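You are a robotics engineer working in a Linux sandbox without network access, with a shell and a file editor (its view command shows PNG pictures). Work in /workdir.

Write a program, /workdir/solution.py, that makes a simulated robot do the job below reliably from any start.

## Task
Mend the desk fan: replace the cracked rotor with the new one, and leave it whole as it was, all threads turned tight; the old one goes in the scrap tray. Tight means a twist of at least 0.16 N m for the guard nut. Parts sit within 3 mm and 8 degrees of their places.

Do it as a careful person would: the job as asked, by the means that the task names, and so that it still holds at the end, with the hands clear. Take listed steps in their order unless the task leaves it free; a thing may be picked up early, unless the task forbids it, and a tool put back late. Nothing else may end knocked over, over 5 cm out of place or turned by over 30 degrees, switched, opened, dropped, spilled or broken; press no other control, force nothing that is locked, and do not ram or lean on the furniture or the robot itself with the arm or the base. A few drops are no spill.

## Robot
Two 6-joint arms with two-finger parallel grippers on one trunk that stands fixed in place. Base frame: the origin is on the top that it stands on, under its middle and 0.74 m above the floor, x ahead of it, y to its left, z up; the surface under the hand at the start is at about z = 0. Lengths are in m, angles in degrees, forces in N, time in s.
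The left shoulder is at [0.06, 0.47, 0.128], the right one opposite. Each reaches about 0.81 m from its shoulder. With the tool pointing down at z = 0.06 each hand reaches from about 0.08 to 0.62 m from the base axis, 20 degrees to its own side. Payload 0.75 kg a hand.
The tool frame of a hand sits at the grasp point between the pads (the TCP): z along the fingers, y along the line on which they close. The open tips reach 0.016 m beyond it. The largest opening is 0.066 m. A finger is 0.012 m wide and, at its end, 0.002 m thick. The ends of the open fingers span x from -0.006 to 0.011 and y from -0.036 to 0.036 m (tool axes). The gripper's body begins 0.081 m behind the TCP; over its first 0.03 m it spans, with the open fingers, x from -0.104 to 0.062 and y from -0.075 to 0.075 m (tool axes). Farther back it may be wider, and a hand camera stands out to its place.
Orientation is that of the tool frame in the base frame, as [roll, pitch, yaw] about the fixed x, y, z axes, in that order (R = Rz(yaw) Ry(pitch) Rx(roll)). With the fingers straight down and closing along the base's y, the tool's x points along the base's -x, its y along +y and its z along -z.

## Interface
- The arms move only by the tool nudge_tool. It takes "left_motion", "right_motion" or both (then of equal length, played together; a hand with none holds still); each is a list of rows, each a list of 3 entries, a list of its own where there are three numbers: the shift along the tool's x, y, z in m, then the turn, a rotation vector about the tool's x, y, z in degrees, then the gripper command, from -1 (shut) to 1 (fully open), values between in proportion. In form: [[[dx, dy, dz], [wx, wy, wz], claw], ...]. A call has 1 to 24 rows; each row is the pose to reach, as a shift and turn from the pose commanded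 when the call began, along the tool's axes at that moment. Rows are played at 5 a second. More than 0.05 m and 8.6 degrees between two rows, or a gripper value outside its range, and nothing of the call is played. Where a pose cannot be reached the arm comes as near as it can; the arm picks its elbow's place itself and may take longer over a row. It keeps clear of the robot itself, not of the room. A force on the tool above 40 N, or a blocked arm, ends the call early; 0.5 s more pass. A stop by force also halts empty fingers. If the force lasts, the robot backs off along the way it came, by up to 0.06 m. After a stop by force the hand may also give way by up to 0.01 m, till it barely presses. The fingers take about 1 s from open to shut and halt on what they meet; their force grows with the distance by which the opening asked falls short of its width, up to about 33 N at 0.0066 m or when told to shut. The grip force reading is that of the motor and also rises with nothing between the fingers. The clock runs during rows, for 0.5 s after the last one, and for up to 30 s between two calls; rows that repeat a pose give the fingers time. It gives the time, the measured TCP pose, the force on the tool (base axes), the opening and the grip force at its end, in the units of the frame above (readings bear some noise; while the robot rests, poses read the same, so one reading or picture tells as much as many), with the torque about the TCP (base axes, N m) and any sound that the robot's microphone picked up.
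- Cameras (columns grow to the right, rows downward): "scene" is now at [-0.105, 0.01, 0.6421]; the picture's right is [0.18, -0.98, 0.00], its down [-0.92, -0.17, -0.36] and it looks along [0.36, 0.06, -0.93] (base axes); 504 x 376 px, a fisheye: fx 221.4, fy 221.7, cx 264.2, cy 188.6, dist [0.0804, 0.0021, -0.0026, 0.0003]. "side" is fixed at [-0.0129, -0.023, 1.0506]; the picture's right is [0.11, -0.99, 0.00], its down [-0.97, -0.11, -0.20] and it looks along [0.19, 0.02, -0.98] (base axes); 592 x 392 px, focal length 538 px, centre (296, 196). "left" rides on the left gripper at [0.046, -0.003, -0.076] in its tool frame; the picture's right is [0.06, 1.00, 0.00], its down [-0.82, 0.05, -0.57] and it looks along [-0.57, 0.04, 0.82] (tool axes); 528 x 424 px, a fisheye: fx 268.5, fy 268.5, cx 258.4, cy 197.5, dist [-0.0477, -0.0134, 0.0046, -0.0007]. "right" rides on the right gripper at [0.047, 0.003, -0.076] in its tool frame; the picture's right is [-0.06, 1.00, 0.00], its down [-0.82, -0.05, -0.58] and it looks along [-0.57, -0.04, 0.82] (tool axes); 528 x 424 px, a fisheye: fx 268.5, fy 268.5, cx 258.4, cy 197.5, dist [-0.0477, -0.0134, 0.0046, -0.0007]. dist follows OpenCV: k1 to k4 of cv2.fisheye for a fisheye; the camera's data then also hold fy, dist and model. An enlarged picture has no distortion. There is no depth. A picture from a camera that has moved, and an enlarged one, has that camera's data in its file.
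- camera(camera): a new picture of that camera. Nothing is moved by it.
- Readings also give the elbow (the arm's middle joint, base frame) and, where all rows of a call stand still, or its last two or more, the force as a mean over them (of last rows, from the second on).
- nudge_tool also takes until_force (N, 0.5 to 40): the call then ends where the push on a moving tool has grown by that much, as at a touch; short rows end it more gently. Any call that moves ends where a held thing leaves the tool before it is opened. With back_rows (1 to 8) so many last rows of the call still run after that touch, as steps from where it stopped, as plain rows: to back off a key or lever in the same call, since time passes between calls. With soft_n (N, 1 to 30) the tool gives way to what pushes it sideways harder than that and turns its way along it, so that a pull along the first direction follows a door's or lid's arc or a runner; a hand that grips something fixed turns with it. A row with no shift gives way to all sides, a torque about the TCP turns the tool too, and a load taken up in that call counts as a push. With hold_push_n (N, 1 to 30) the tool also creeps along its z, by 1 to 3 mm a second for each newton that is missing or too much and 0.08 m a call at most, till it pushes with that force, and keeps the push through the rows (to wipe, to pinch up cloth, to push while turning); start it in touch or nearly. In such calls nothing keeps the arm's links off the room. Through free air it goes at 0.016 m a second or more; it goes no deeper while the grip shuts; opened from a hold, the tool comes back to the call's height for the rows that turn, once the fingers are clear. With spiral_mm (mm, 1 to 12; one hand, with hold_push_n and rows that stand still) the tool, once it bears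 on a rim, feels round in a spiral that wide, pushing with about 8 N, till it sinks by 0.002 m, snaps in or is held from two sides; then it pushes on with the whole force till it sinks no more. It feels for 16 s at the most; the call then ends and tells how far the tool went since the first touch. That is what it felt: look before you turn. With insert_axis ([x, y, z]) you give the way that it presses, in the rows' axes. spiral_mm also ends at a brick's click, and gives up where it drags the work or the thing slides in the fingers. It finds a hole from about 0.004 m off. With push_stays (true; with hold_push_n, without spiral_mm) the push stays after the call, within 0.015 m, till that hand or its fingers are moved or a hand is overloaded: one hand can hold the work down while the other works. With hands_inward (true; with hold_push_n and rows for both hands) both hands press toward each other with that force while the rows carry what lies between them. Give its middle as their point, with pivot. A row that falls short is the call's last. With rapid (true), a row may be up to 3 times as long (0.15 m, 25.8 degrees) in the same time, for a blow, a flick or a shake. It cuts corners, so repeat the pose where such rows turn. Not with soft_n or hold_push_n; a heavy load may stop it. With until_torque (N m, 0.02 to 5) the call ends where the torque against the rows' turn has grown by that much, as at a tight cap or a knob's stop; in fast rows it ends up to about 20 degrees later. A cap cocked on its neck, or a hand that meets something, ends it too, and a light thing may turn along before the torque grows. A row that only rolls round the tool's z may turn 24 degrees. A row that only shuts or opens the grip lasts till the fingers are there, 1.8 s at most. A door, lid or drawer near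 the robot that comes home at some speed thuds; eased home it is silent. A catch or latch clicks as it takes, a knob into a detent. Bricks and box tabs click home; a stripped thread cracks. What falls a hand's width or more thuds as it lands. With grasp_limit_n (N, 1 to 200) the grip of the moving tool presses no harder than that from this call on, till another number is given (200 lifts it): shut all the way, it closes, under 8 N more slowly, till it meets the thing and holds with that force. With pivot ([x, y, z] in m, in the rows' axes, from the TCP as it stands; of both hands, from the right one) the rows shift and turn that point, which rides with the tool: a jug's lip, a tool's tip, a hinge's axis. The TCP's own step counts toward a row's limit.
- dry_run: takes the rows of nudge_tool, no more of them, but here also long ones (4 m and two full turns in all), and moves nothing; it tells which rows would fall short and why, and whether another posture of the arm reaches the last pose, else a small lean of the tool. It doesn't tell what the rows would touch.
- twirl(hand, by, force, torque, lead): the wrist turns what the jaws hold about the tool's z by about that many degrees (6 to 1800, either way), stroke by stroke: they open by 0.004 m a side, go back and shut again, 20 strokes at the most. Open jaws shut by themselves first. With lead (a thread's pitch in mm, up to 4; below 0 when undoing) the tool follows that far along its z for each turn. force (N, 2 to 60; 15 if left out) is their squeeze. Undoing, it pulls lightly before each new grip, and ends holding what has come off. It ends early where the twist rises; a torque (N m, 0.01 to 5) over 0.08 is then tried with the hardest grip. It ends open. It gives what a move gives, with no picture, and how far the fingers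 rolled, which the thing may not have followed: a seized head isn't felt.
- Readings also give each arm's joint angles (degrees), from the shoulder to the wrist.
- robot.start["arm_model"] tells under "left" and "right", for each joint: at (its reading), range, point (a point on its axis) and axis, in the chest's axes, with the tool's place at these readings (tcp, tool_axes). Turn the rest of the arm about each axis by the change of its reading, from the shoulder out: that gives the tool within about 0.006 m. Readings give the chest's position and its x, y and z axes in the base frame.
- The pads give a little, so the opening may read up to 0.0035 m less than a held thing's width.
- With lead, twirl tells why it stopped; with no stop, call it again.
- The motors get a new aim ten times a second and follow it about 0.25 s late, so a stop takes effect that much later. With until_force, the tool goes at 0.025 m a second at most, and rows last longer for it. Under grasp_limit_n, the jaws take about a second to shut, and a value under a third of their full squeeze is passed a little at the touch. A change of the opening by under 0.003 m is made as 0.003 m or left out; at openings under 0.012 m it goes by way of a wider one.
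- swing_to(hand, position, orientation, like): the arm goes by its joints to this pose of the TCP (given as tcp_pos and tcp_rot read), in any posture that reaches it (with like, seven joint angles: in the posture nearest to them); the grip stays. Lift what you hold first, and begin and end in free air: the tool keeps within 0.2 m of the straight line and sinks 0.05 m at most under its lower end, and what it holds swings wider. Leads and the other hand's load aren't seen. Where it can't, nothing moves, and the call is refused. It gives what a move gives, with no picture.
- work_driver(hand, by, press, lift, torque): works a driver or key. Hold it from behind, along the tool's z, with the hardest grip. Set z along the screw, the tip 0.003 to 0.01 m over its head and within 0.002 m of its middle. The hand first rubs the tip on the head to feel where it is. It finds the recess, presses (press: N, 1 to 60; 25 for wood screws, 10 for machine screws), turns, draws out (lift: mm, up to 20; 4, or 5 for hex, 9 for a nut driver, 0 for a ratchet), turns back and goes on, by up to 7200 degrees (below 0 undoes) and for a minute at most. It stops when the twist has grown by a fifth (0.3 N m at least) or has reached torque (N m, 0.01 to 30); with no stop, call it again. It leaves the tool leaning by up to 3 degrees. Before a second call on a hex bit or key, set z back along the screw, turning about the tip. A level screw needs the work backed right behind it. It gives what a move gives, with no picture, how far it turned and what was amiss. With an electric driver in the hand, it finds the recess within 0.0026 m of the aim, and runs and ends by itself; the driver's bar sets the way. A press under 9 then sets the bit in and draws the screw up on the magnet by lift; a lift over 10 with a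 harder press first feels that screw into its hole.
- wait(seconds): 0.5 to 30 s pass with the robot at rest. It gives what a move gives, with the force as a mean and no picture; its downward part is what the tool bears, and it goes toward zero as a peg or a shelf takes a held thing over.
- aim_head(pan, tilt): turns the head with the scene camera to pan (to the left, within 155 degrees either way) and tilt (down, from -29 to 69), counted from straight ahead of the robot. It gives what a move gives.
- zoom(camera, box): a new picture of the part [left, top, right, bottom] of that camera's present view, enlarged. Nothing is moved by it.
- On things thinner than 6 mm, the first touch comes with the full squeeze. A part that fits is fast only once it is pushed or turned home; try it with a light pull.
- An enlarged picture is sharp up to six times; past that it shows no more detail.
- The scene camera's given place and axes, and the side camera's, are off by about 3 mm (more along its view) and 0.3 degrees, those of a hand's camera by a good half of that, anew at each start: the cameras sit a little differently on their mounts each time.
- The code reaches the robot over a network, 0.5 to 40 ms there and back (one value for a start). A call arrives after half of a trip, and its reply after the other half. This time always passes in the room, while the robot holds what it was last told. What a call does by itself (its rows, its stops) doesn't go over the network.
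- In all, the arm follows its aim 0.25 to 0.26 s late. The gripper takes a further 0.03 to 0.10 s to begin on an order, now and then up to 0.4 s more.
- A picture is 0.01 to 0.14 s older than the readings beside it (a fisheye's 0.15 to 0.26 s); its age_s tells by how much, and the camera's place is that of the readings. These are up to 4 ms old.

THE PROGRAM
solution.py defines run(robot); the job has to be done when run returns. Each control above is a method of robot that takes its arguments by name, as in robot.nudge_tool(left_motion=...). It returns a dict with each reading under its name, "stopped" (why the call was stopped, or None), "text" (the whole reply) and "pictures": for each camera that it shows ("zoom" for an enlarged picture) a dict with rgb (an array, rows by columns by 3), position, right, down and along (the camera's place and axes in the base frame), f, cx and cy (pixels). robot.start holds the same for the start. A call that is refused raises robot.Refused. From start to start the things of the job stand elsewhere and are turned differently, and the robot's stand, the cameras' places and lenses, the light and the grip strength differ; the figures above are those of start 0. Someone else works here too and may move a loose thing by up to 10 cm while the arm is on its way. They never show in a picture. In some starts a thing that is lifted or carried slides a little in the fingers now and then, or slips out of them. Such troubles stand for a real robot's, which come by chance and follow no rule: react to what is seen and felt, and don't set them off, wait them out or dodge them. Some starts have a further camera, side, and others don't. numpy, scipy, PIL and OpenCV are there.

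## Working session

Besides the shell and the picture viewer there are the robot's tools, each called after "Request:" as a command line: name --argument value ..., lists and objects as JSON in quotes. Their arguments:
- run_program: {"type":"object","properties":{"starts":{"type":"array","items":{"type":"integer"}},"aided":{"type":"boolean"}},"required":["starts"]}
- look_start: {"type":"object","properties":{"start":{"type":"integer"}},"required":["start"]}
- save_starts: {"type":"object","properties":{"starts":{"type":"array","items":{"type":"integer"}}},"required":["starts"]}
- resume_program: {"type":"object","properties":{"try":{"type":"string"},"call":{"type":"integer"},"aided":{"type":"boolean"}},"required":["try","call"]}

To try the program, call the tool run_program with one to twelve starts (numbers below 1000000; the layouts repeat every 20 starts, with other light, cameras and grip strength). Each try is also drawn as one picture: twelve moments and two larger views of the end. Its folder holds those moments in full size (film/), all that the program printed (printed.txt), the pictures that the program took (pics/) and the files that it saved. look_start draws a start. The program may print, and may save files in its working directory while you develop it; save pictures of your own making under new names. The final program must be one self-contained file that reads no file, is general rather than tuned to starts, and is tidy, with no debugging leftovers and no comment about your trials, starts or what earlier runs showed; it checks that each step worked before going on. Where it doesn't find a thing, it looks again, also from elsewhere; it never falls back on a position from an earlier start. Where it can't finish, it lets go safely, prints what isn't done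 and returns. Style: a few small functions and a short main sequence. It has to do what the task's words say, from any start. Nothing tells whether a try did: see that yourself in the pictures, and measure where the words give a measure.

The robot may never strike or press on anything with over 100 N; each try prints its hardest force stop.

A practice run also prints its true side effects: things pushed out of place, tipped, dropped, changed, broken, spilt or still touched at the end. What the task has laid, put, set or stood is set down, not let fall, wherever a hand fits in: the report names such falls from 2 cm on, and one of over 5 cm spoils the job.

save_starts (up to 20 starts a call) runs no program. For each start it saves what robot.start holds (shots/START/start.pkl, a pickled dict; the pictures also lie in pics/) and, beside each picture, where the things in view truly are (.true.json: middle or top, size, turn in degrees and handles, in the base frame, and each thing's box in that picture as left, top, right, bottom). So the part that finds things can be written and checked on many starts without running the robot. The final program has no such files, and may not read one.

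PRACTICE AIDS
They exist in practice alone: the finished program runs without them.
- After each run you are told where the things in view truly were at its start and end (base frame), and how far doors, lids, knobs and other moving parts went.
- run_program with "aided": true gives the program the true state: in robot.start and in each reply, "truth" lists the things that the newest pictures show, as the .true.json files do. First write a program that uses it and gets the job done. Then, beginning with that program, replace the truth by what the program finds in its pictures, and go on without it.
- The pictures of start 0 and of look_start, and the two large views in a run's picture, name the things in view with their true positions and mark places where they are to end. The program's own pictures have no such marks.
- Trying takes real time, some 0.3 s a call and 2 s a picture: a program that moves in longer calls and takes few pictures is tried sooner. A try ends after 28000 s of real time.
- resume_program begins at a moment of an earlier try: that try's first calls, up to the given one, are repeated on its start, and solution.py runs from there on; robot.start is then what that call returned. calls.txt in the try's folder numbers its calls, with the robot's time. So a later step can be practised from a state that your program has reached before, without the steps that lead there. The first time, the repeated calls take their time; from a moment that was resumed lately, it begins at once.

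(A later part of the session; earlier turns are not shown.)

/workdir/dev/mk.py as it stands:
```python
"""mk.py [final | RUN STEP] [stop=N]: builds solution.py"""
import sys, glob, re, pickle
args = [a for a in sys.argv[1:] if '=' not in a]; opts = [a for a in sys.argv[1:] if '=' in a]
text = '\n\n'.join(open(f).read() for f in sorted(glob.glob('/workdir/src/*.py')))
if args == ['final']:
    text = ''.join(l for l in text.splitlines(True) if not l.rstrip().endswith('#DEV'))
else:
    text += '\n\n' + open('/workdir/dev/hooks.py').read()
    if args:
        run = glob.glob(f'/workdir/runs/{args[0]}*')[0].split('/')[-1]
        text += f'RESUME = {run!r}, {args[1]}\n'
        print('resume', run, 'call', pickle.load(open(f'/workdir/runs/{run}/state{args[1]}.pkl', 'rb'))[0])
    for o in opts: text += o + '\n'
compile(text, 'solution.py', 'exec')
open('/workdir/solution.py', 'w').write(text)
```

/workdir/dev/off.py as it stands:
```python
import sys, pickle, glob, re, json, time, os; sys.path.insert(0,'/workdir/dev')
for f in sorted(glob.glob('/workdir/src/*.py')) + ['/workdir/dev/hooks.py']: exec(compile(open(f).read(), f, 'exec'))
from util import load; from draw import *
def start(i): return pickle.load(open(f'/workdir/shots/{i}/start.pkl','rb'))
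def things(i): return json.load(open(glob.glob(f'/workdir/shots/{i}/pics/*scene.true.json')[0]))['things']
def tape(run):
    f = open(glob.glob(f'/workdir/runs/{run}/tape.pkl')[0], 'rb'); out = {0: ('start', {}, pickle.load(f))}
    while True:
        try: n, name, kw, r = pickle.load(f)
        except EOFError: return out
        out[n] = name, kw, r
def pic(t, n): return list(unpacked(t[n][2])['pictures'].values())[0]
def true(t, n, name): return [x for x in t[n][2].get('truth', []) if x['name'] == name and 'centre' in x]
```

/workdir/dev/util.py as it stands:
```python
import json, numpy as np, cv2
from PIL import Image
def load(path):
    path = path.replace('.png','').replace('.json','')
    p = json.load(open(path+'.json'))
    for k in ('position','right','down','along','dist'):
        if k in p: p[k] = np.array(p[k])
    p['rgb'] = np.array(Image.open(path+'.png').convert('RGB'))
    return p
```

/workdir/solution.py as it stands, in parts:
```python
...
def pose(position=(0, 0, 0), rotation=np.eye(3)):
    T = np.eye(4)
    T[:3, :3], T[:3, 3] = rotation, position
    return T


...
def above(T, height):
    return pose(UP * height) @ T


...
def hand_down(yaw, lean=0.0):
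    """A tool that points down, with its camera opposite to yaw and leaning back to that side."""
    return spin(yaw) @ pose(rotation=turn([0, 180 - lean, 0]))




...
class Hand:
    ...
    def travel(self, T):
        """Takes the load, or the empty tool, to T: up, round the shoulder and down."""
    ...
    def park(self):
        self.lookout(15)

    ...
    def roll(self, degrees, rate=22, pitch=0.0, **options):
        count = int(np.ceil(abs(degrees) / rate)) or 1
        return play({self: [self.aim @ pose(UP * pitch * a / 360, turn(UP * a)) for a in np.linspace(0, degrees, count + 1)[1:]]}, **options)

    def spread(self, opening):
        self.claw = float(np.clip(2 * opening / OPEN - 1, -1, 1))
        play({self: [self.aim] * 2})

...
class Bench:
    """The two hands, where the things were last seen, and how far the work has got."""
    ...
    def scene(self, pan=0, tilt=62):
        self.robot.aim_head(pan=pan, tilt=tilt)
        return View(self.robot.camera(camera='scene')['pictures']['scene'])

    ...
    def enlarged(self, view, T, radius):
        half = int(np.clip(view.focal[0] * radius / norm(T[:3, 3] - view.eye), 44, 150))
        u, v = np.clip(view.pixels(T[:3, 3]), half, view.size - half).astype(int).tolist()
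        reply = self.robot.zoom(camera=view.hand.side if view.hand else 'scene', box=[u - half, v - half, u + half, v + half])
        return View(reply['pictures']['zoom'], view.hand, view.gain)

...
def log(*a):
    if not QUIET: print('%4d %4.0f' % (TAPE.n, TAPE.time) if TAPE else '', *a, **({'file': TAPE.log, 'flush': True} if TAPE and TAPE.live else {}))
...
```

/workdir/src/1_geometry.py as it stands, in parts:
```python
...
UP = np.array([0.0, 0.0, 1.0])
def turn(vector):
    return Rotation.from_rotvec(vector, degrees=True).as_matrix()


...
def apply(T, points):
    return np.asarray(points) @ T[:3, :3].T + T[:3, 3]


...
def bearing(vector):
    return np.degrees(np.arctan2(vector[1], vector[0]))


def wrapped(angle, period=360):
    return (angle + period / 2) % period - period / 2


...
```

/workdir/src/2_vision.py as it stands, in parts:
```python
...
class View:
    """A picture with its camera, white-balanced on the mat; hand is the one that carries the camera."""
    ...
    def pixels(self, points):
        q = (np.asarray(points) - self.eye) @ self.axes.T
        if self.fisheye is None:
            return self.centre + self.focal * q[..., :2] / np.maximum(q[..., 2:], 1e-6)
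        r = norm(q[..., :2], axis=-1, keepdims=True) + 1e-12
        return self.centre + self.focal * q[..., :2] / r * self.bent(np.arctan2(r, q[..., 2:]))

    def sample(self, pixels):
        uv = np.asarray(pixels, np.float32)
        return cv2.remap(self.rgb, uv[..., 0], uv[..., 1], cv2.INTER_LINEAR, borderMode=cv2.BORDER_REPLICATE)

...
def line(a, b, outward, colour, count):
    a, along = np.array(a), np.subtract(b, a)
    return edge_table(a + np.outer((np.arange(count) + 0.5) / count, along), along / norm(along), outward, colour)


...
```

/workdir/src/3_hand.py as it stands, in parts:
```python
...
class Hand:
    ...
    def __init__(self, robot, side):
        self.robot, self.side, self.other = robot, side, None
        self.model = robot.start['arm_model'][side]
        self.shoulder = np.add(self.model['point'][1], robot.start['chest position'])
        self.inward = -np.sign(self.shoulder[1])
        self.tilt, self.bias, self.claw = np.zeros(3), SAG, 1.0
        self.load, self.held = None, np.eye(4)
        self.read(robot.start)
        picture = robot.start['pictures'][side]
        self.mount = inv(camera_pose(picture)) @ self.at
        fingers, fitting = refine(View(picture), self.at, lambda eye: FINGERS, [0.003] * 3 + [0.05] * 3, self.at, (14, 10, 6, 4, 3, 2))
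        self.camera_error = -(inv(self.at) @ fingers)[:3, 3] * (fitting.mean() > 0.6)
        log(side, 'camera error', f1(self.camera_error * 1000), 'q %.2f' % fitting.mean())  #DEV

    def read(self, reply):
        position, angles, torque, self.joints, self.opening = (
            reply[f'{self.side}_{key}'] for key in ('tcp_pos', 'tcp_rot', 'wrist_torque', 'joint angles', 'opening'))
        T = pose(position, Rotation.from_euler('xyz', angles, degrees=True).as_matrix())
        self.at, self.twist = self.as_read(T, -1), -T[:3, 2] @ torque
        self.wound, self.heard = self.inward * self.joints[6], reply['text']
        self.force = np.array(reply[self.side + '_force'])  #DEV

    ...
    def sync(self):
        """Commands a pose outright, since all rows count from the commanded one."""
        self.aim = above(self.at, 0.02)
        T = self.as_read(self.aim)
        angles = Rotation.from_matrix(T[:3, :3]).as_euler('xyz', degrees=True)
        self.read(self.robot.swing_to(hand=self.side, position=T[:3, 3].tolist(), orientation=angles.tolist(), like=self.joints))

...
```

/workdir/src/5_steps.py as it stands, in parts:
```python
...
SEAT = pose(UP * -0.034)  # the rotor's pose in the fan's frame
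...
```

View /tmp/m.png

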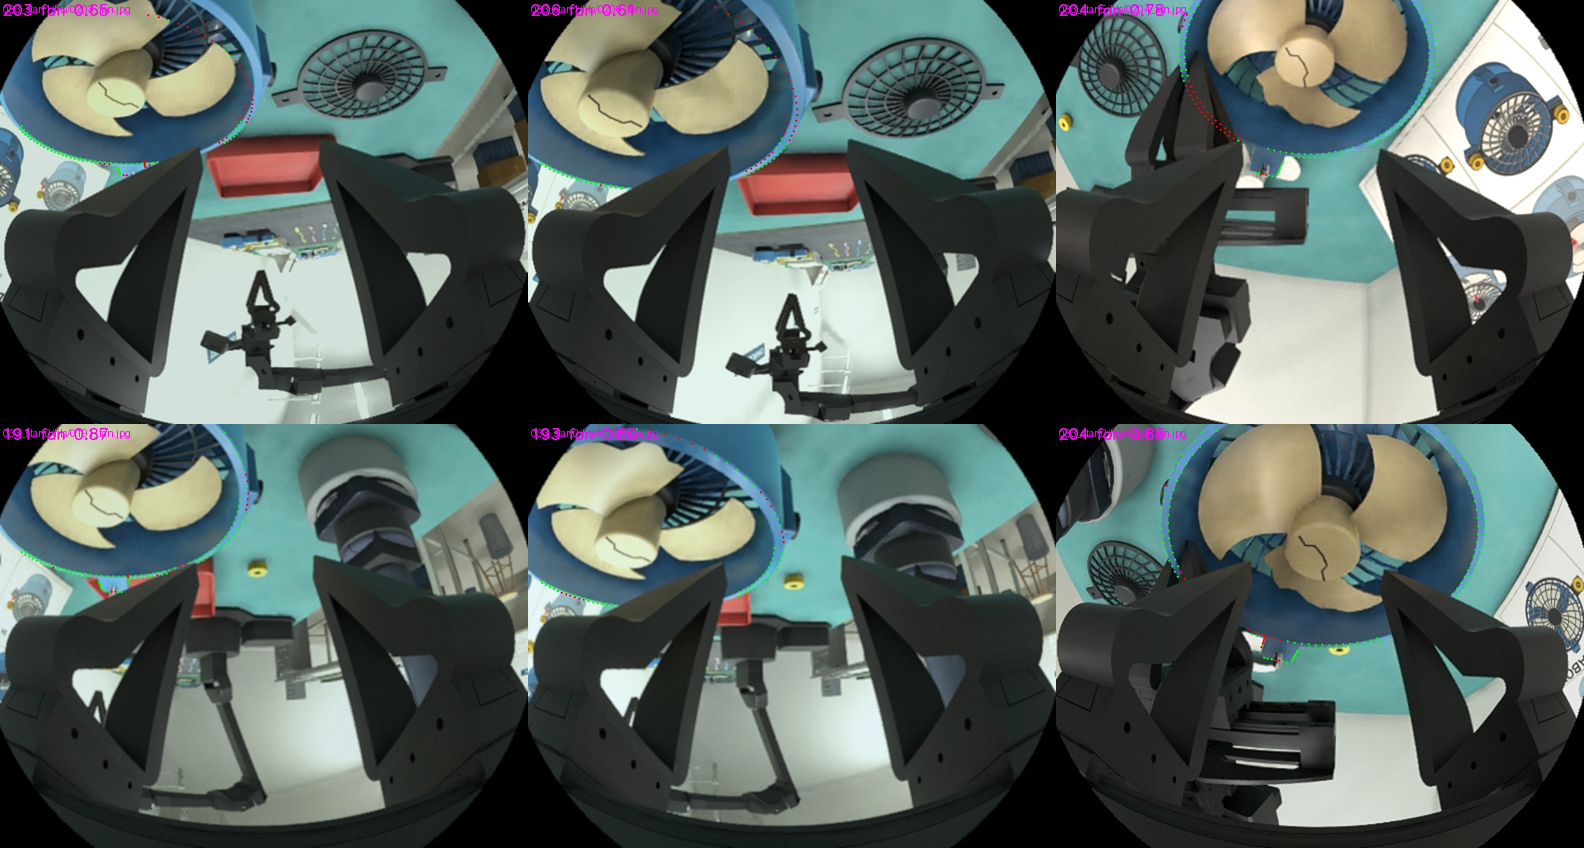

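View /tmp/m2.png

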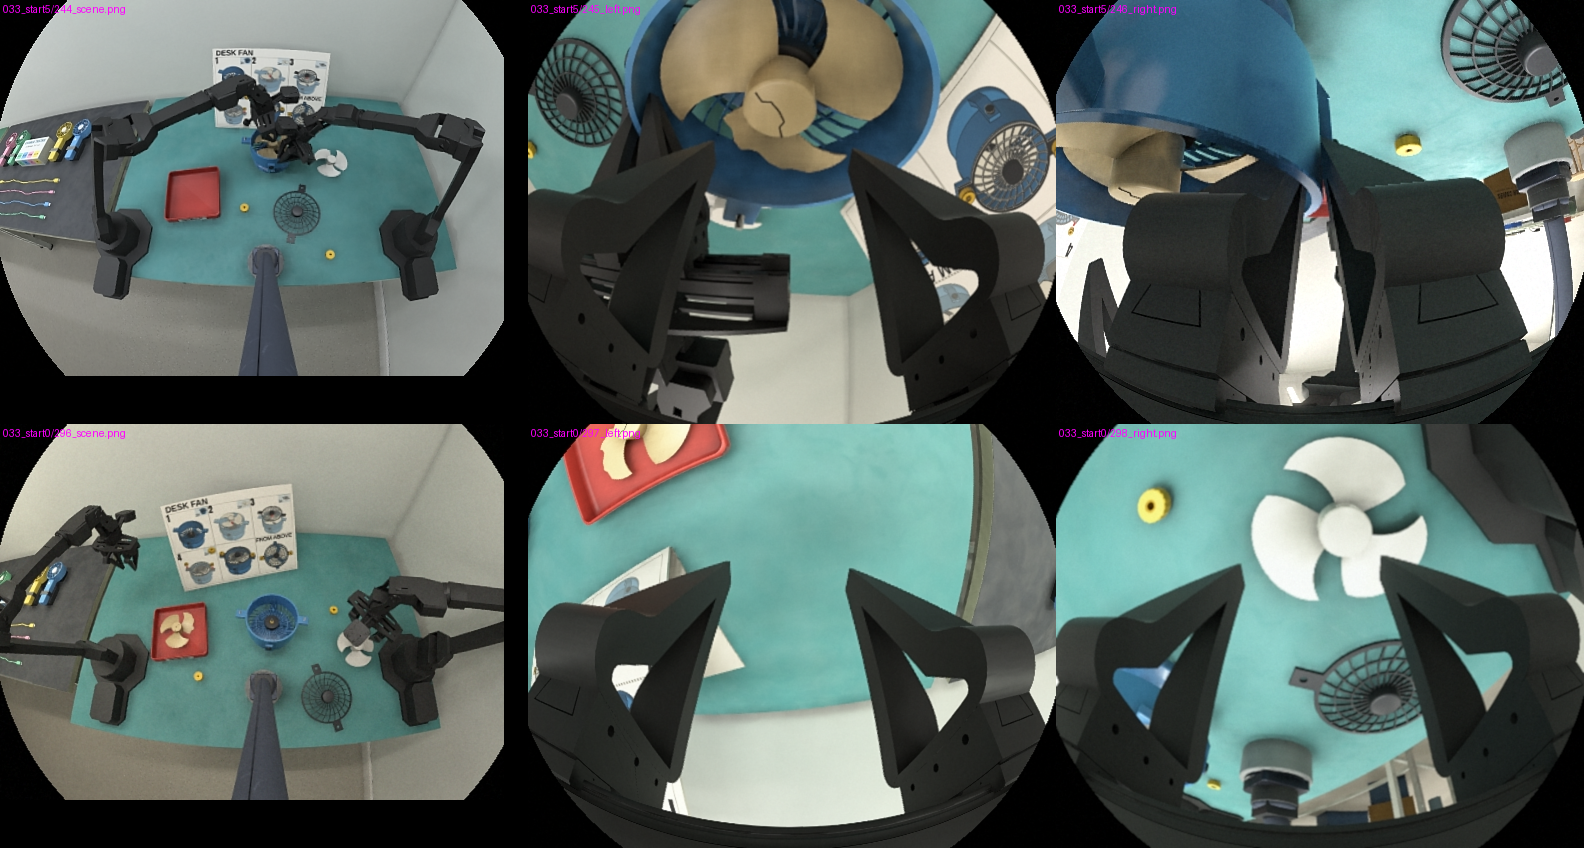

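```bash
cd /workdir && cat > /tmp/a.py <<'EOF'
exec(open('/workdir/dev/off.py').read())
t=tape('033_start5')
for n in range(202,211):
    r=t[n][2]
    if t[n][0]=='nudge_tool': print(n, r['left_tcp_pos'], r['left_tcp_rot'], r['left_force'], '|', r['right_tcp_pos'], r['right_tcp_rot'], r['right_force'], r['left_joint angles'])
print(t[210][2]['text'])
t=tape('033_start0')
for n in range(257,260):
    r=t[n][2]; print(n, r['right_tcp_pos'], r['right_tcp_rot'], r['right_joint angles'], r['right_elbow'])
print(t[259][2]['text'])
for n in range(203,208):
    r=t[n][2]
    if t[n][0]=='nudge_tool': print(n, r['left_tcp_pos'], r['left_tcp_rot'], r['left_force'], '|', r['right_tcp_pos'], r['right_tcp_rot'], r['right_force'], r['left_joint angles'])
t=tape('033_start19'); print(t[0][2]['text'])
for n in t: print(n,t[n][0],t[n][1])
EOF
python3 /tmp/a.py; cat runs/033_start19/calls.txt; cat runs/033_start19/log.txt
```

```text
202 [0.3095, 0.4025, 0.1854] [179.2, -1.0, 165.1] [1.5, 1.6, -1.4] | [0.3036, -0.0438, 0.0888] [178.9, 39.8, -74.3] [-4.3, -4.3, 4.5] [15.8, -17.7, 0.0, 116.6, -0.8, 82.1, 0.9]
203 [0.3788, -0.0223, 0.1746] [179.2, 20.0, 100.9] [12.0, -8.3, 20.6] | [0.3036, -0.0438, 0.0887] [178.8, 39.9, -74.3] [-3.4, -4.6, 3.0] [54.6, 35.8, 0.0, 49.2, 7.6, 76.5, -25.0]
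205 [0.3733, -0.0198, 0.1342] [178.7, 20.3, 98.6] [-3.7, 11.1, 10.1] | [0.3036, -0.044, 0.0886] [178.8, 39.9, -74.4] [-3.1, -4.6, 3.9] [54.7, 34.1, 0.0, 60.0, 8.4, 67.3, -28.5]
206 [0.3732, -0.0184, 0.1338] [178.7, 19.8, 98.9] [-5.5, 15.4, 12.2] | [0.3036, -0.044, 0.0886] [178.8, 39.9, -74.4] [-3.6, -5.9, 3.5] [54.8, 34.2, 0.0, 59.9, 8.1, 67.7, -28.0]
207 [0.3732, -0.0189, 0.1343] [178.8, 19.5, 98.4] [-10.1, 23.8, 9.5] | [0.3036, -0.0441, 0.0886] [178.6, 40.0, -74.5] [-3.1, -6.2, 3.5] [54.8, 34.6, 0.0, 59.0, 8.1, 68.6, -28.5]
208 [0.3738, -0.0189, 0.1345] [178.5, 19.6, 98.7] [-5.7, 19.8, 11.1] | [0.3036, -0.0442, 0.0886] [178.5, 40.0, -74.6] [-2.9, -7.3, 3.3] [54.8, 34.4, 0.0, 59.2, 7.8, 68.3, -28.0]
209 [0.3732, -0.0182, 0.1342] [178.9, 19.2, 99.0] [-13.2, 32.7, 7.9] | [0.3037, -0.0443, 0.0885] [178.5, 40.1, -74.6] [-3.7, -8.1, 2.2] [54.8, 34.6, 0.0, 58.9, 7.8, 68.9, -27.7]
210 [0.3737, -0.0193, 0.1345] [178.8, 19.5, 98.9] [-9.8, 27.7, 8.8] | [0.3036, -0.0445, 0.0883] [178.4, 40.1, -74.6] [-3.9, -8.7, 3.3] [54.8, 34.6, 0.0, 59.0, 7.9, 68.5, -27.8]
time_s: 352.8
left_tcp_pos: [0.3737, -0.0193, 0.1345]
left_tcp_rot: [178.8, 19.5, 98.9]
left_force: [-9.8, 27.7, 8.8]
left_wrist_torque: [-1.97, 0.21, -1.11]
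left_opening: 0.0521
left_finger_force: 0.1
left_joint angles: [54.8, 34.6, 0.0, 59.0, 7.9, 68.5, -27.8]
left_elbow: [0.1861, 0.291, 0.341]
right_tcp_pos: [0.3036, -0.0445, 0.0883]
right_tcp_rot: [178.4, 40.1, -74.6]
right_force: [-3.9, -8.7, 3.3]
right_wrist_torque: [2.49, 0.28, -0.18]
right_opening: 0.004
right_finger_force: 30.9
right_joint angles: [47.0, 19.2, 0.0, 100.9, 48.1, 49.1, -88.2]
right_elbow: [0.1659, -0.357, 0.392]
left joints allow a turn about the tool's z of: [150.0, -200.0]
chest position: [0.0001, -0.0003, 0.1281]
chest axes: [[1.0, 0.0, 0.0002], [0.0, 1.0, 0.0], [-0.0002, 0.0, 1.0]]
head pan, tilt: [0.0, 61.9]
257 [0.3106, -0.4027, 0.1853] [176.8, -0.4, -165.2] [12.6, -17.8, 0.0, 116.9, 3.2, 81.6, -2.7] [0.0261, -0.478, 0.432]
258 [0.1468, -0.227, 0.1859] [178.0, 2.6, -53.8] [67.9, -18.3, 0.0, 117.1, 3.2, 81.5, -58.9] [0.046, -0.505, 0.4319]
259 [0.1325, -0.2743, 0.1116] [177.0, 0.5, -52.6] [67.8, -22.4, 0.0, 135.4, 2.1, 69.4, -60.4] [0.0382, -0.525, 0.4282]
time_s: 399.2
left_tcp_pos: [0.308, 0.4027, 0.1878]
left_tcp_rot: [-175.9, 1.6, 164.9]
left_force: [-6.0, 0.8, -4.3]
left_wrist_torque: [-0.1, -0.3, 0.05]
left_opening: 0.0466
left_finger_force: 0.1
left_joint angles: [11.9, -19.7, 0.0, 118.0, 4.2, 80.4, -4.0]
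left_elbow: [0.0161, 0.479, 0.4312]
right_tcp_pos: [0.1325, -0.2743, 0.1116]
right_tcp_rot: [177.0, 0.5, -52.6]
right_force: [2.7, -0.5, -6.3]
right_wrist_torque: [0.2, -0.19, 0.04]
right_opening: 0.0544
right_finger_force: 0.0
right_joint angles: [67.8, -22.4, 0.0, 135.4, 2.1, 69.4, -60.4]
right_elbow: [0.0382, -0.525, 0.4282]
right joints allow a turn about the tool's z of: [230.0, -110.0]
the right upper arm leant on something, up to 46 N
chest position: [-0.0002, 0.0001, 0.1279]
chest axes: [[1.0, 0.0, 0.0], [0.0, 1.0, -0.0001], [0.0, 0.0001, 1.0]]
head pan, tilt: [0.0, 62.0]
hardest press of base, trunk or arm so far: 44 N
stops so far: 1
stopped in row 5 (right hand): the arm was blocked (upper arm on something outside); the commanded pose is now the measured one
203 [0.1782, -0.0181, 0.1342] [-175.9, 22.5, 95.9] [-3.5, 10.2, -1.6] | [0.1215, -0.0471, 0.0951] [176.3, 41.2, -77.9] [-0.5, -3.0, 4.3] [73.1, 16.1, 0.0, 89.6, 10.3, 53.3, -16.5]
206 [0.1816, -0.0203, 0.1073] [-176.7, 22.9, 96.1] [-2.0, 7.9, 0.6] | [0.1215, -0.0471, 0.0951] [176.3, 41.2, -77.9] [-0.4, -2.8, 3.4] [73.2, 17.9, 0.0, 92.4, 9.9, 48.2, -16.6]
207 [0.1812, -0.02, 0.1069] [-176.6, 22.8, 96.1] [-1.2, -0.9, 9.0] | [0.1215, -0.0471, 0.0951] [176.3, 41.2, -77.9] [-0.4, -2.7, 3.9] [73.2, 18.0, 0.0, 92.4, 10.0, 48.3, -16.7]
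time_s: 0.0
left_tcp_pos: [0.3506, 0.0532, 0.2413]
left_tcp_rot: [179.3, -0.5, 179.9]
left_force: [-0.1, 0.6, 0.0]
left_wrist_torque: [0.0, -0.03, 0.0]
left_opening: 0.0659
left_finger_force: 0.0
left_joint angles: [55.1, 38.9, 0.0, 28.1, 0.0, 113.8, 54.9]
left_elbow: [0.1939, 0.2769, 0.3239]
right_tcp_pos: [0.2797, -0.2171, 0.3145]
right_tcp_rot: [-179.6, -0.5, 180.0]
right_force: [-0.9, -1.7, -1.3]
right_wrist_torque: [0.04, 0.04, -0.02]
right_opening: 0.0659
right_finger_force: 0.0
right_joint angles: [48.9, -1.9, 0.0, 75.6, 0.1, 107.0, 48.9]
right_elbow: [0.092, -0.433, 0.4303]
chest position: [0.0001, 0.0001, 0.1282]
chest axes: [[1.0, -0.0002, 0.0], [0.0002, 1.0, 0.0], [0.0, 0.0, 1.0]]
head pan, tilt: [-23.8, 56.8]
0 start {}
1 camera {'camera': 'scene'}
2 camera {'camera': 'left'}
3 camera {'camera': 'right'}
1 0.2 s camera
2 0.3 s camera
3 0.3 s camera
   0    0 left camera error [-0.1 -1.0 0.8] q 0.94
   0    0 right camera error [-2.8 -0.5 -0.6] q 1.00
   0    0 Traceback (most recent call last):
  File "solution.py", line 1069, in run
    _run(TAPE)
    ~~~~^^^^^^
  File "solution.py", line 970, in run
    hand.sync()
    ~~~~~~~~~^^
  File "solution.py", line 428, in sync
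    self.read(self.robot.swing_to(hand=self.side, position=T[:3, 3].tolist(), orientation=angles.tolist(), like=self.joints))
              ~~~~~~~~~~~~~~~~~~~^^^^^^^^^^^^^^^^^^^^^^^^^^^^^^^^^^^^^^^^^^^^^^^^^^^^^^^^^^^^^^^^^^^^^^^^^^^^^^^^^^^^^^^^^^^
  File "solution.py", line 1039, in call
    reply = getattr(self.robot, name)(**kw)
           ~~~~~~~~~~~~^^
Refused: it found no way there; nothing moved
```

```bash
cd /workdir && cat > dev/e3.py <<'EOF'
def _run(robot):
    bench = Bench(robot)
    for h in bench.hands: h.park()
    h = bench.left
    h.spread(0.03)
    P = pose((0.2, -0.02, 0.3)) @ hand_down(-80, 80)
    h.travel(P)
    for a in (0, 90, -90, -90):
        h.roll(a)
        v = bench.scene(0, 48)
        z = bench.enlarged(v, h.at @ pose((0, 0, -0.09)), 0.16)
        log('pose', h.at.tolist())
EOF
python3 dev/mk.py && cat dev/e3.py >> solution.py
```

```text
(no output)
```

Request:
run_program --starts '[5]' --aided true

```text
start 5: the program ran to its end; ended at 0 s after 3 calls; force stops 0; side effects: none; picture: runs/034_start5/film.png
truly, at the start (base frame, m): desk fan middle [0.368, -0.021, 0.053], turned -95.0 degrees; fan guard middle [0.368, -0.021, 0.104], turned -95.0 degrees; new rotor middle [0.352, -0.235, 0.014], turned -92.0 degrees; guard nut middle [0.376, 0.069, 0.106], turned -95.0 degrees; guard nut middle [0.361, -0.111, 0.106], turned -95.0 degrees; cracked rotor middle [0.366, -0.022, 0.078], turned -95.0 degrees; scrap tray top [0.219, 0.24, 0.004], turned -83.0 degrees; scrap tray middle [0.219, 0.24, 0.015], turned -83.0 degrees; leaflet middle [0.606, -0.013, 0.133], turned -94.0 degrees
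truly, at the end (base frame, m): desk fan middle [0.368, -0.021, 0.053], turned -95.0 degrees; fan guard middle [0.368, -0.021, 0.104], turned -95.0 degrees; new rotor middle [0.352, -0.235, 0.014], turned -92.0 degrees; guard nut middle [0.376, 0.069, 0.106], turned -95.0 degrees; guard nut middle [0.361, -0.111, 0.106], turned -95.0 degrees; cracked rotor middle [0.366, -0.022, 0.078], turned -95.0 degrees; scrap tray top [0.219, 0.24, 0.004], turned -83.0 degrees; scrap tray middle [0.219, 0.24, 0.015], turned -83.0 degrees; leaflet middle [0.606, -0.013, 0.133], turned -94.0 degrees
CRASH 0 AttributeError: 'Hand' object has no attribute 'aim'
```

```bash
cd /workdir && python3 - <<'EOF'
p='/workdir/src/3_hand.py'; s=open(p).read()
s=s.replace("""        self.read(robot.start)
        picture""","""        self.read(robot.start)
        self.aim = self.at
        picture""")
s=s.replace('''        """Commands a pose outright, since all rows count from the commanded one."""
        self.aim = above(self.at, 0.02)
''','''        """Parks, and commands that pose outright, since all rows count from the commanded one."""
        self.park()
''')
open(p,'w').write(s)
p='/workdir/src/5_steps.py'; s=open(p).read()
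s=s.replace("""        hand.sync()
        hand.park()
""","""        hand.sync()
""")
open(p,'w').write(s)
EOF
sed -i 's/h.park()/h.sync()/' dev/e3.py; python3 dev/mk.py && cat dev/e3.py >> solution.py
```

```text
(no output)
```

Request:
run_program --starts '[5]' --aided true

```text
start 5: the program ran to its end; ended at 23 s after 15 calls; force stops 0; side effects: none; picture: runs/035_start5/film.png
truly, at the start (base frame, m): desk fan middle [0.368, -0.021, 0.053], turned -95.0 degrees; fan guard middle [0.368, -0.021, 0.104], turned -95.0 degrees; new rotor middle [0.352, -0.235, 0.014], turned -92.0 degrees; guard nut middle [0.376, 0.069, 0.106], turned -95.0 degrees; guard nut middle [0.361, -0.111, 0.106], turned -95.0 degrees; cracked rotor middle [0.366, -0.022, 0.078], turned -95.0 degrees; scrap tray top [0.219, 0.24, 0.004], turned -83.0 degrees; scrap tray middle [0.219, 0.24, 0.015], turned -83.0 degrees; leaflet middle [0.606, -0.013, 0.133], turned -94.0 degrees
truly, at the end (base frame, m): desk fan middle [0.368, -0.021, 0.053], turned -95.0 degrees; fan guard middle [0.368, -0.021, 0.104], turned -95.0 degrees; new rotor middle [0.352, -0.235, 0.014], turned -92.0 degrees; guard nut middle [0.376, 0.069, 0.106], turned -95.0 degrees; guard nut middle [0.361, -0.111, 0.106], turned -95.0 degrees; cracked rotor middle [0.366, -0.022, 0.078], turned -95.0 degrees; scrap tray top [0.219, 0.24, 0.004], turned -83.0 degrees; scrap tray middle [0.219, 0.24, 0.015], turned -83.0 degrees
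CRASH 12 <run_path>.Trouble: out of reach
```

```bash
cd /workdir && cat > /tmp/a.py <<'EOF'
exec(open('/workdir/dev/off.py').read())
t=tape('035_start5')
ims=[]
for n in t:
    if t[n][0]=='zoom':
        r=t[n-2][2]; T=pose(r['left_tcp_pos'],Rotation.from_euler('xyz',r['left_tcp_rot'],degrees=True).as_matrix())
        v=View(pic(t,n),None,np.ones(3)); e=apply(inv(T),v.eye); print(n,e)
        # rectify onto the tool plane that faces the camera
        k=0 if abs(e[0])<abs(e[1]) else 1
        a,z=np.meshgrid(np.arange(-.14,.14,.0004),np.arange(-.26,.04,.0004))
        P=np.zeros(a.shape+(3,)); P[...,k]=a; P[...,2]=z
        im=np.clip(255*(v.sample(v.pixels(apply(T,P)))/255)**.55,0,255).astype(np.uint8).copy()
        for g in np.arange(-.14,.141,.02):
            u=int((g+.14)/.0004); cv2.line(im,(u,0),(u,749),(255,255,0) if abs(g)<1e-6 else (255,0,0),1); cv2.putText(im,'%d'%round(g*1000),(u+2,12),0,.4,(0,0,255))
        for g in np.arange(-.26,.041,.02):
            u=int((g+.26)/.0004); cv2.line(im,(0,u),(699,u),(255,0,0),1); cv2.putText(im,'%d'%round(g*1000),(2,u-2),0,.4,(0,0,255))
        ims.append(im)
cv2.imwrite('/tmp/g.png',np.hstack(ims)[...,::-1])
EOF
python3 /tmp/a.py
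```

```text
11 [-0.3543 -0.2762 -0.1392]
```

View /tmp/g.png

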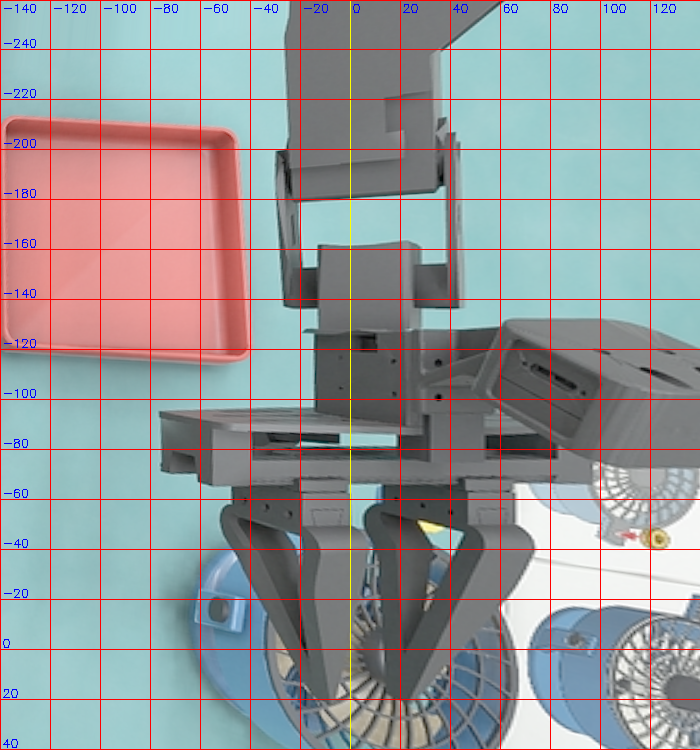

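```bash
cd /workdir && grep '!!' runs/035_start5/log.txt; sed -i 's/for a in (0, 90, -90, -90)/for a in (-52, -90, -90)/' dev/e3.py; python3 dev/mk.py && cat dev/e3.py >> solution.py; sed -i 's/035_start5/036_start5/' /tmp/a.py
```

```text
  12   23   !! nudge_tool ['left hand out of reach, approached as far as the arm can: row 3 (row 3: joint 6 at its end (1 is at the shoulder); short by 0.002 m and 7.0 degrees)']
```

Request:
run_program --starts '[5]' --aided true

```text
start 5: the program ran to its end; ended at 28 s after 19 calls; force stops 0; side effects: none; picture: runs/036_start5/film.png
truly, at the start (base frame, m): desk fan middle [0.368, -0.021, 0.053], turned -95.0 degrees; fan guard middle [0.368, -0.021, 0.104], turned -95.0 degrees; new rotor middle [0.352, -0.235, 0.014], turned -92.0 degrees; guard nut middle [0.376, 0.069, 0.106], turned -95.0 degrees; guard nut middle [0.361, -0.111, 0.106], turned -95.0 degrees; cracked rotor middle [0.366, -0.022, 0.078], turned -95.0 degrees; scrap tray top [0.219, 0.24, 0.004], turned -83.0 degrees; scrap tray middle [0.219, 0.24, 0.015], turned -83.0 degrees; leaflet middle [0.606, -0.013, 0.133], turned -94.0 degrees
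truly, at the end (base frame, m): desk fan middle [0.368, -0.021, 0.053], turned -95.0 degrees; fan guard middle [0.368, -0.021, 0.104], turned -95.0 degrees; new rotor middle [0.352, -0.235, 0.014], turned -92.0 degrees; guard nut middle [0.376, 0.069, 0.106], turned -95.0 degrees; guard nut middle [0.361, -0.111, 0.106], turned -95.0 degrees; cracked rotor middle [0.366, -0.022, 0.078], turned -95.0 degrees; scrap tray top [0.219, 0.24, 0.004], turned -83.0 degrees; scrap tray middle [0.219, 0.24, 0.015], turned -83.0 degrees
```

```bash
cd /workdir && python3 /tmp/a.py
```

```text
11 [-0.0013 -0.4482 -0.1375]
15 [ 0.4479 -0.0014 -0.1387]
19 [ 0.002   0.4478 -0.1364]
```

View /tmp/g.png

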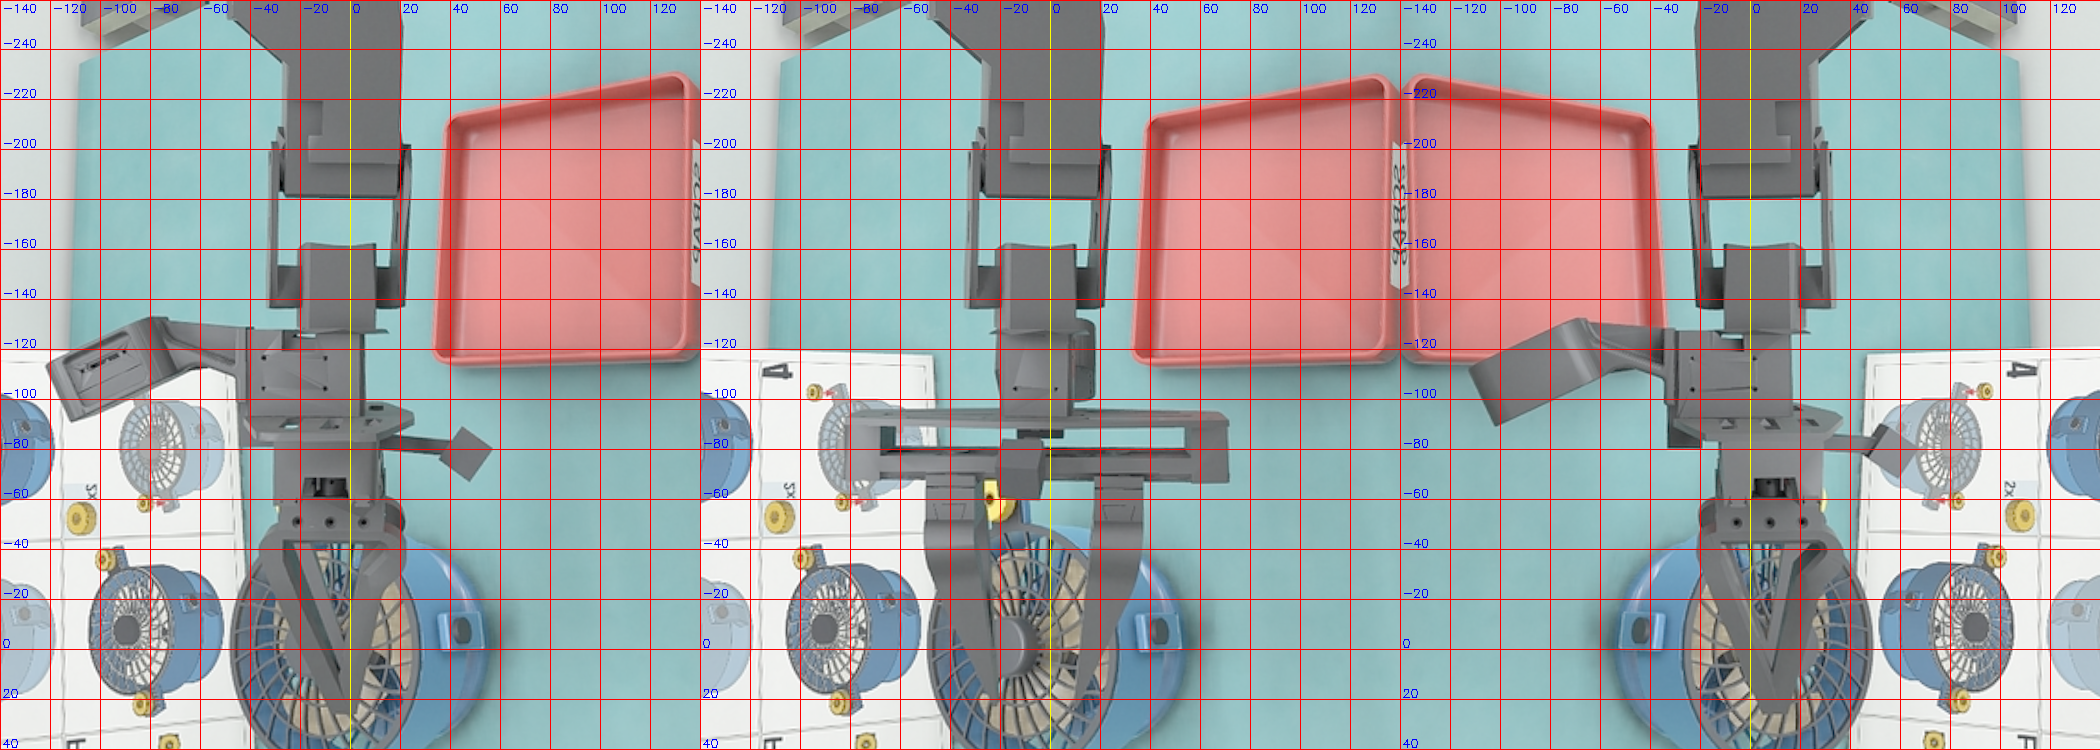

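```bash
cd /workdir
cat > dev/col.py <<'EOF'
exec(open('/workdir/dev/off.py').read())
from scipy.spatial import cKDTree
def box(x0,x1,y0,y1,z0,z1,d=6):
    g=[np.linspace(a,b,max(2,int(abs(b-a)/d)+1)) for a,b in ((x0,x1),(y0,y1),(z0,z1))]
    P=np.stack(np.meshgrid(*g,indexing='ij'),-1).reshape(-1,3)
    lo,hi=P.min(0),P.max(0)
    return P[np.any((P==lo)|(P==hi),1)]/1000
def gripper(o, tips=True):
    o=o*500; P=[box(-30,30,-76,76,-102,-88),box(-22,22,-76,76,-88,-75),box(-38,17,-20,20,-137,-100),box(-75,-38,-22,22,-140,-115),box(-115,-75,-22,22,-135,-99),box(42,62,-9,9,-97,-75),box(-28,28,-28,28,-260,-137,9)]
    for s in (-1,1):
        P.append(box(-21,21,s*(o+5),s*(o+28),-75,-50))
        for z in np.arange(-50,17 if tips else -15,6):
            f=(16-z)/66; P.append(box(-2-20*f,10+12*f,s*o,s*(o+2+28*f),z,z+.1))
    return np.vstack(P)
M=start(0)['arm_model']
def ik(T,side):
    sh=np.array([.06,.47 if side=='left' else -.47,.128]); w=apply(T,-.2*UP)-sh; d=norm(w)
    if d>.606: return d,0,0,0
    h=bearing(w); el=np.degrees(np.arctan2(w[2],norm(w[:2])))-np.degrees(np.arccos(d/.606))
    F=turn(UP*h)@turn([0,90-el,0])   # z along forearm, x down
    F=F@turn(UP*180)                 # x up
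    a,b,c=Rotation.from_matrix(F.T@T[:3,:3]).as_euler('ZYZ',degrees=True)
    # natural: bend downward
    a,c=wrapped(a+180),wrapped(c)
    return d,a,b,c
if __name__=='__main__':
    print(M['right']['range'])
    t=tape('033_start5'); r=t[210][2]
    Ts={}
    for s in ('left','right'):
        T=Ts[s]=pose(r[s+'_tcp_pos'],Rotation.from_euler('xyz',r[s+'_tcp_rot'],degrees=True).as_matrix()); print(s,ik(T,s),r[s+'_joint angles'])
    d,i=cKDTree(apply(Ts['right'],gripper(.004))).query(apply(Ts['left'],gripper(.052))); k=d.argmin(); print(d.min(),gripper(.052)[k],gripper(.004)[i[k]])
EOF
python3 dev/col.py
```

```text
[[-175.0, 175.0], [-104.0, 70.0], [0.0, 0.0], [2.0, 178.0], [-175.0, 175.0], [-105.0, 126.0], [-175.0, 175.0]]
left (np.float64(0.5543843257096592), np.float64(-7.960880024996527), np.float64(68.838652159285), np.float64(27.810728763911357)) [54.8, 34.6, 0.0, 59.0, 7.9, 68.5, -27.8]
right (np.float64(0.42978874570198594), np.float64(47.80429572866785), np.float64(49.5139814222376), np.float64(-87.7269321761685)) [47.0, 19.2, 0.0, 100.9, 48.1, 49.1, -88.2]
0.002147858232596825 [-0.024  -0.0699 -0.102 ] [-0.115  -0.0031 -0.099 ]
```

```bash
cd /workdir && cat > /tmp/s.py <<'EOF'
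__name__='x'; exec(open('/workdir/dev/col.py').read())
GH,GP=gripper(.004),gripper(.052)
GH=GH[::2]; GP=GP[::2]
def holder(lean,flip):  # pinch at angle 0, leaning back toward +y
    sh=-.016*np.sin(np.radians(lean))*0.9
    return pose((0.0735,sh,-0.02))@(hand_down(90,-lean) if flip else hand_down(-90,lean))@pose((0,0,-.016))
def puller(back,lean,flip): # leaning back toward angle back
    return SEAT@pose(UP*.0175)@(hand_down(back,-lean) if flip else hand_down(back+180,lean))@pose((0,0,-.016))
for hl,hf in ((30,0),(40,0),(50,0),(55,0),(20,1),(30,1),(40,1),(50,1)):
    H=apply(holder(hl,hf),GH); tr=cKDTree(H)
    print('holder lean',hl,'flip',hf)
    for pl in (15,25):
      for pf in (0,1):
        print('  puller lean',pl,'flip',pf,[(b,int(1000*min(tr.query(apply(above(puller(b,pl,pf),h),GP))[0].min() for h in (0,.02,.04,.06,.08)))) for b in range(-180,-14,15)])
EOF
python3 /tmp/s.py
```

```text
holder lean 30 flip 0
  puller lean 15 flip 0 [(-180, 0), (-165, 0), (-150, 1), (-135, 1), (-120, 1), (-105, 0), (-90, 0), (-75, 0), (-60, 0), (-45, 0), (-30, 0), (-15, 0)]
  puller lean 15 flip 1 [(-180, 0), (-165, 0), (-150, 3), (-135, 2), (-120, 1), (-105, 0), (-90, 0), (-75, 0), (-60, 0), (-45, 0), (-30, 0), (-15, 0)]
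  puller lean 25 flip 0 [(-180, 1), (-165, 1), (-150, 2), (-135, 3), (-120, 2), (-105, 1), (-90, 0), (-75, 0), (-60, 0), (-45, 0), (-30, 0), (-15, 0)]
  puller lean 25 flip 1 [(-180, 1), (-165, 2), (-150, 3), (-135, 9), (-120, 2), (-105, 1), (-90, 0), (-75, 0), (-60, 0), (-45, 0), (-30, 0), (-15, 0)]
holder lean 40 flip 0
  puller lean 15 flip 0 [(-180, 0), (-165, 0), (-150, 0), (-135, 1), (-120, 1), (-105, 0), (-90, 0), (-75, 0), (-60, 0), (-45, 0), (-30, 0), (-15, 0)]
  puller lean 15 flip 1 [(-180, 0), (-165, 1), (-150, 5), (-135, 11), (-120, 5), (-105, 0), (-90, 0), (-75, 0), (-60, 0), (-45, 0), (-30, 0), (-15, 0)]
  puller lean 25 flip 0 [(-180, 1), (-165, 1), (-150, 2), (-135, 1), (-120, 7), (-105, 5), (-90, 1), (-75, 1), (-60, 0), (-45, 0), (-30, 0), (-15, 0)]
  puller lean 25 flip 1 [(-180, 1), (-165, 1), (-150, 6), (-135, 12), (-120, 16), (-105, 5), (-90, 1), (-75, 1), (-60, 0), (-45, 0), (-30, 0), (-15, 0)]
holder lean 50 flip 0
  puller lean 15 flip 0 [(-180, 0), (-165, 1), (-150, 1), (-135, 1), (-120, 2), (-105, 9), (-90, 4), (-75, 1), (-60, 0), (-45, 0), (-30, 0), (-15, 0)]
  puller lean 15 flip 1 [(-180, 0), (-165, 3), (-150, 13), (-135, 20), (-120, 25), (-105, 15), (-90, 4), (-75, 1), (-60, 0), (-45, 0), (-30, 0), (-15, 0)]
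  puller lean 25 flip 0 [(-180, 2), (-165, 2), (-150, 1), (-135, 4), (-120, 4), (-105, 16), (-90, 14), (-75, 4), (-60, 0), (-45, 1), (-30, 0), (-15, 0)]
  puller lean 25 flip 1 [(-180, 3), (-165, 8), (-150, 15), (-135, 22), (-120, 29), (-105, 22), (-90, 14), (-75, 4), (-60, 0), (-45, 1), (-30, 0), (-15, 0)]
holder lean 55 flip 0
  puller lean 15 flip 0 [(-180, 0), (-165, 1), (-150, 1), (-135, 0), (-120, 1), (-105, 10), (-90, 14), (-75, 1), (-60, 1), (-45, 0), (-30, 0), (-15, 0)]
  puller lean 15 flip 1 [(-180, 0), (-165, 5), (-150, 16), (-135, 20), (-120, 26), (-105, 19), (-90, 12), (-75, 1), (-60, 0), (-45, 0), (-30, 0), (-15, 0)]
  puller lean 25 flip 0 [(-180, 4), (-165, 3), (-150, 2), (-135, 1), (-120, 5), (-105, 15), (-90, 19), (-75, 12), (-60, 2), (-45, 1), (-30, 0), (-15, 0)]
  puller lean 25 flip 1 [(-180, 4), (-165, 12), (-150, 21), (-135, 26), (-120, 30), (-105, 23), (-90, 16), (-75, 10), (-60, 1), (-45, 1), (-30, 1), (-15, 0)]
holder lean 20 flip 1
  puller lean 15 flip 0 [(-180, 0), (-165, 0), (-150, 0), (-135, 0), (-120, 1), (-105, 2), (-90, 1), (-75, 0), (-60, 0), (-45, 0), (-30, 0), (-15, 0)]
  puller lean 15 flip 1 [(-180, 0), (-165, 0), (-150, 3), (-135, 2), (-120, 2), (-105, 1), (-90, 0), (-75, 0), (-60, 0), (-45, 0), (-30, 0), (-15, 0)]
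  puller lean 25 flip 0 [(-180, 1), (-165, 3), (-150, 2), (-135, 2), (-120, 2), (-105, 7), (-90, 0), (-75, 0), (-60, 0), (-45, 0), (-30, 0), (-15, 0)]
  puller lean 25 flip 1 [(-180, 1), (-165, 1), (-150, 1), (-135, 3), (-120, 2), (-105, 2), (-90, 0), (-75, 0), (-60, 0), (-45, 0), (-30, 0), (-15, 0)]
holder lean 30 flip 1
  puller lean 15 flip 0 [(-180, 0), (-165, 1), (-150, 3), (-135, 2), (-120, 1), (-105, 4), (-90, 1), (-75, 0), (-60, 0), (-45, 0), (-30, 0), (-15, 0)]
  puller lean 15 flip 1 [(-180, 0), (-165, 0), (-150, 2), (-135, 1), (-120, 3), (-105, 1), (-90, 1), (-75, 0), (-60, 0), (-45, 0), (-30, 0), (-15, 0)]
  puller lean 25 flip 0 [(-180, 1), (-165, 4), (-150, 9), (-135, 11), (-120, 11), (-105, 10), (-90, 6), (-75, 0), (-60, 0), (-45, 0), (-30, 0), (-15, 0)]
  puller lean 25 flip 1 [(-180, 1), (-165, 2), (-150, 4), (-135, 9), (-120, 9), (-105, 9), (-90, 4), (-75, 0), (-60, 0), (-45, 1), (-30, 0), (-15, 0)]
holder lean 40 flip 1
  puller lean 15 flip 0 [(-180, 0), (-165, 4), (-150, 12), (-135, 5), (-120, 7), (-105, 3), (-90, 5), (-75, 1), (-60, 0), (-45, 0), (-30, 0), (-15, 0)]
  puller lean 15 flip 1 [(-180, 1), (-165, 2), (-150, 8), (-135, 13), (-120, 11), (-105, 9), (-90, 3), (-75, 1), (-60, 1), (-45, 0), (-30, 0), (-15, 0)]
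  puller lean 25 flip 0 [(-180, 1), (-165, 8), (-150, 15), (-135, 22), (-120, 29), (-105, 20), (-90, 11), (-75, 3), (-60, 0), (-45, 0), (-30, 0), (-15, 0)]
  puller lean 25 flip 1 [(-180, 1), (-165, 4), (-150, 8), (-135, 15), (-120, 22), (-105, 17), (-90, 9), (-75, 1), (-60, 1), (-45, 0), (-30, 0), (-15, 0)]
holder lean 50 flip 1
  puller lean 15 flip 0 [(-180, 1), (-165, 7), (-150, 18), (-135, 20), (-120, 24), (-105, 19), (-90, 10), (-75, 3), (-60, 2), (-45, 0), (-30, 0), (-15, 1)]
  puller lean 15 flip 1 [(-180, 1), (-165, 5), (-150, 16), (-135, 24), (-120, 24), (-105, 16), (-90, 8), (-75, 3), (-60, 1), (-45, 1), (-30, 1), (-15, 0)]
  puller lean 25 flip 0 [(-180, 3), (-165, 14), (-150, 25), (-135, 32), (-120, 33), (-105, 23), (-90, 15), (-75, 7), (-60, 2), (-45, 1), (-30, 0), (-15, 0)]
  puller lean 25 flip 1 [(-180, 3), (-165, 12), (-150, 18), (-135, 26), (-120, 28), (-105, 21), (-90, 13), (-75, 6), (-60, 0), (-45, 1), (-30, 0), (-15, 0)]
```

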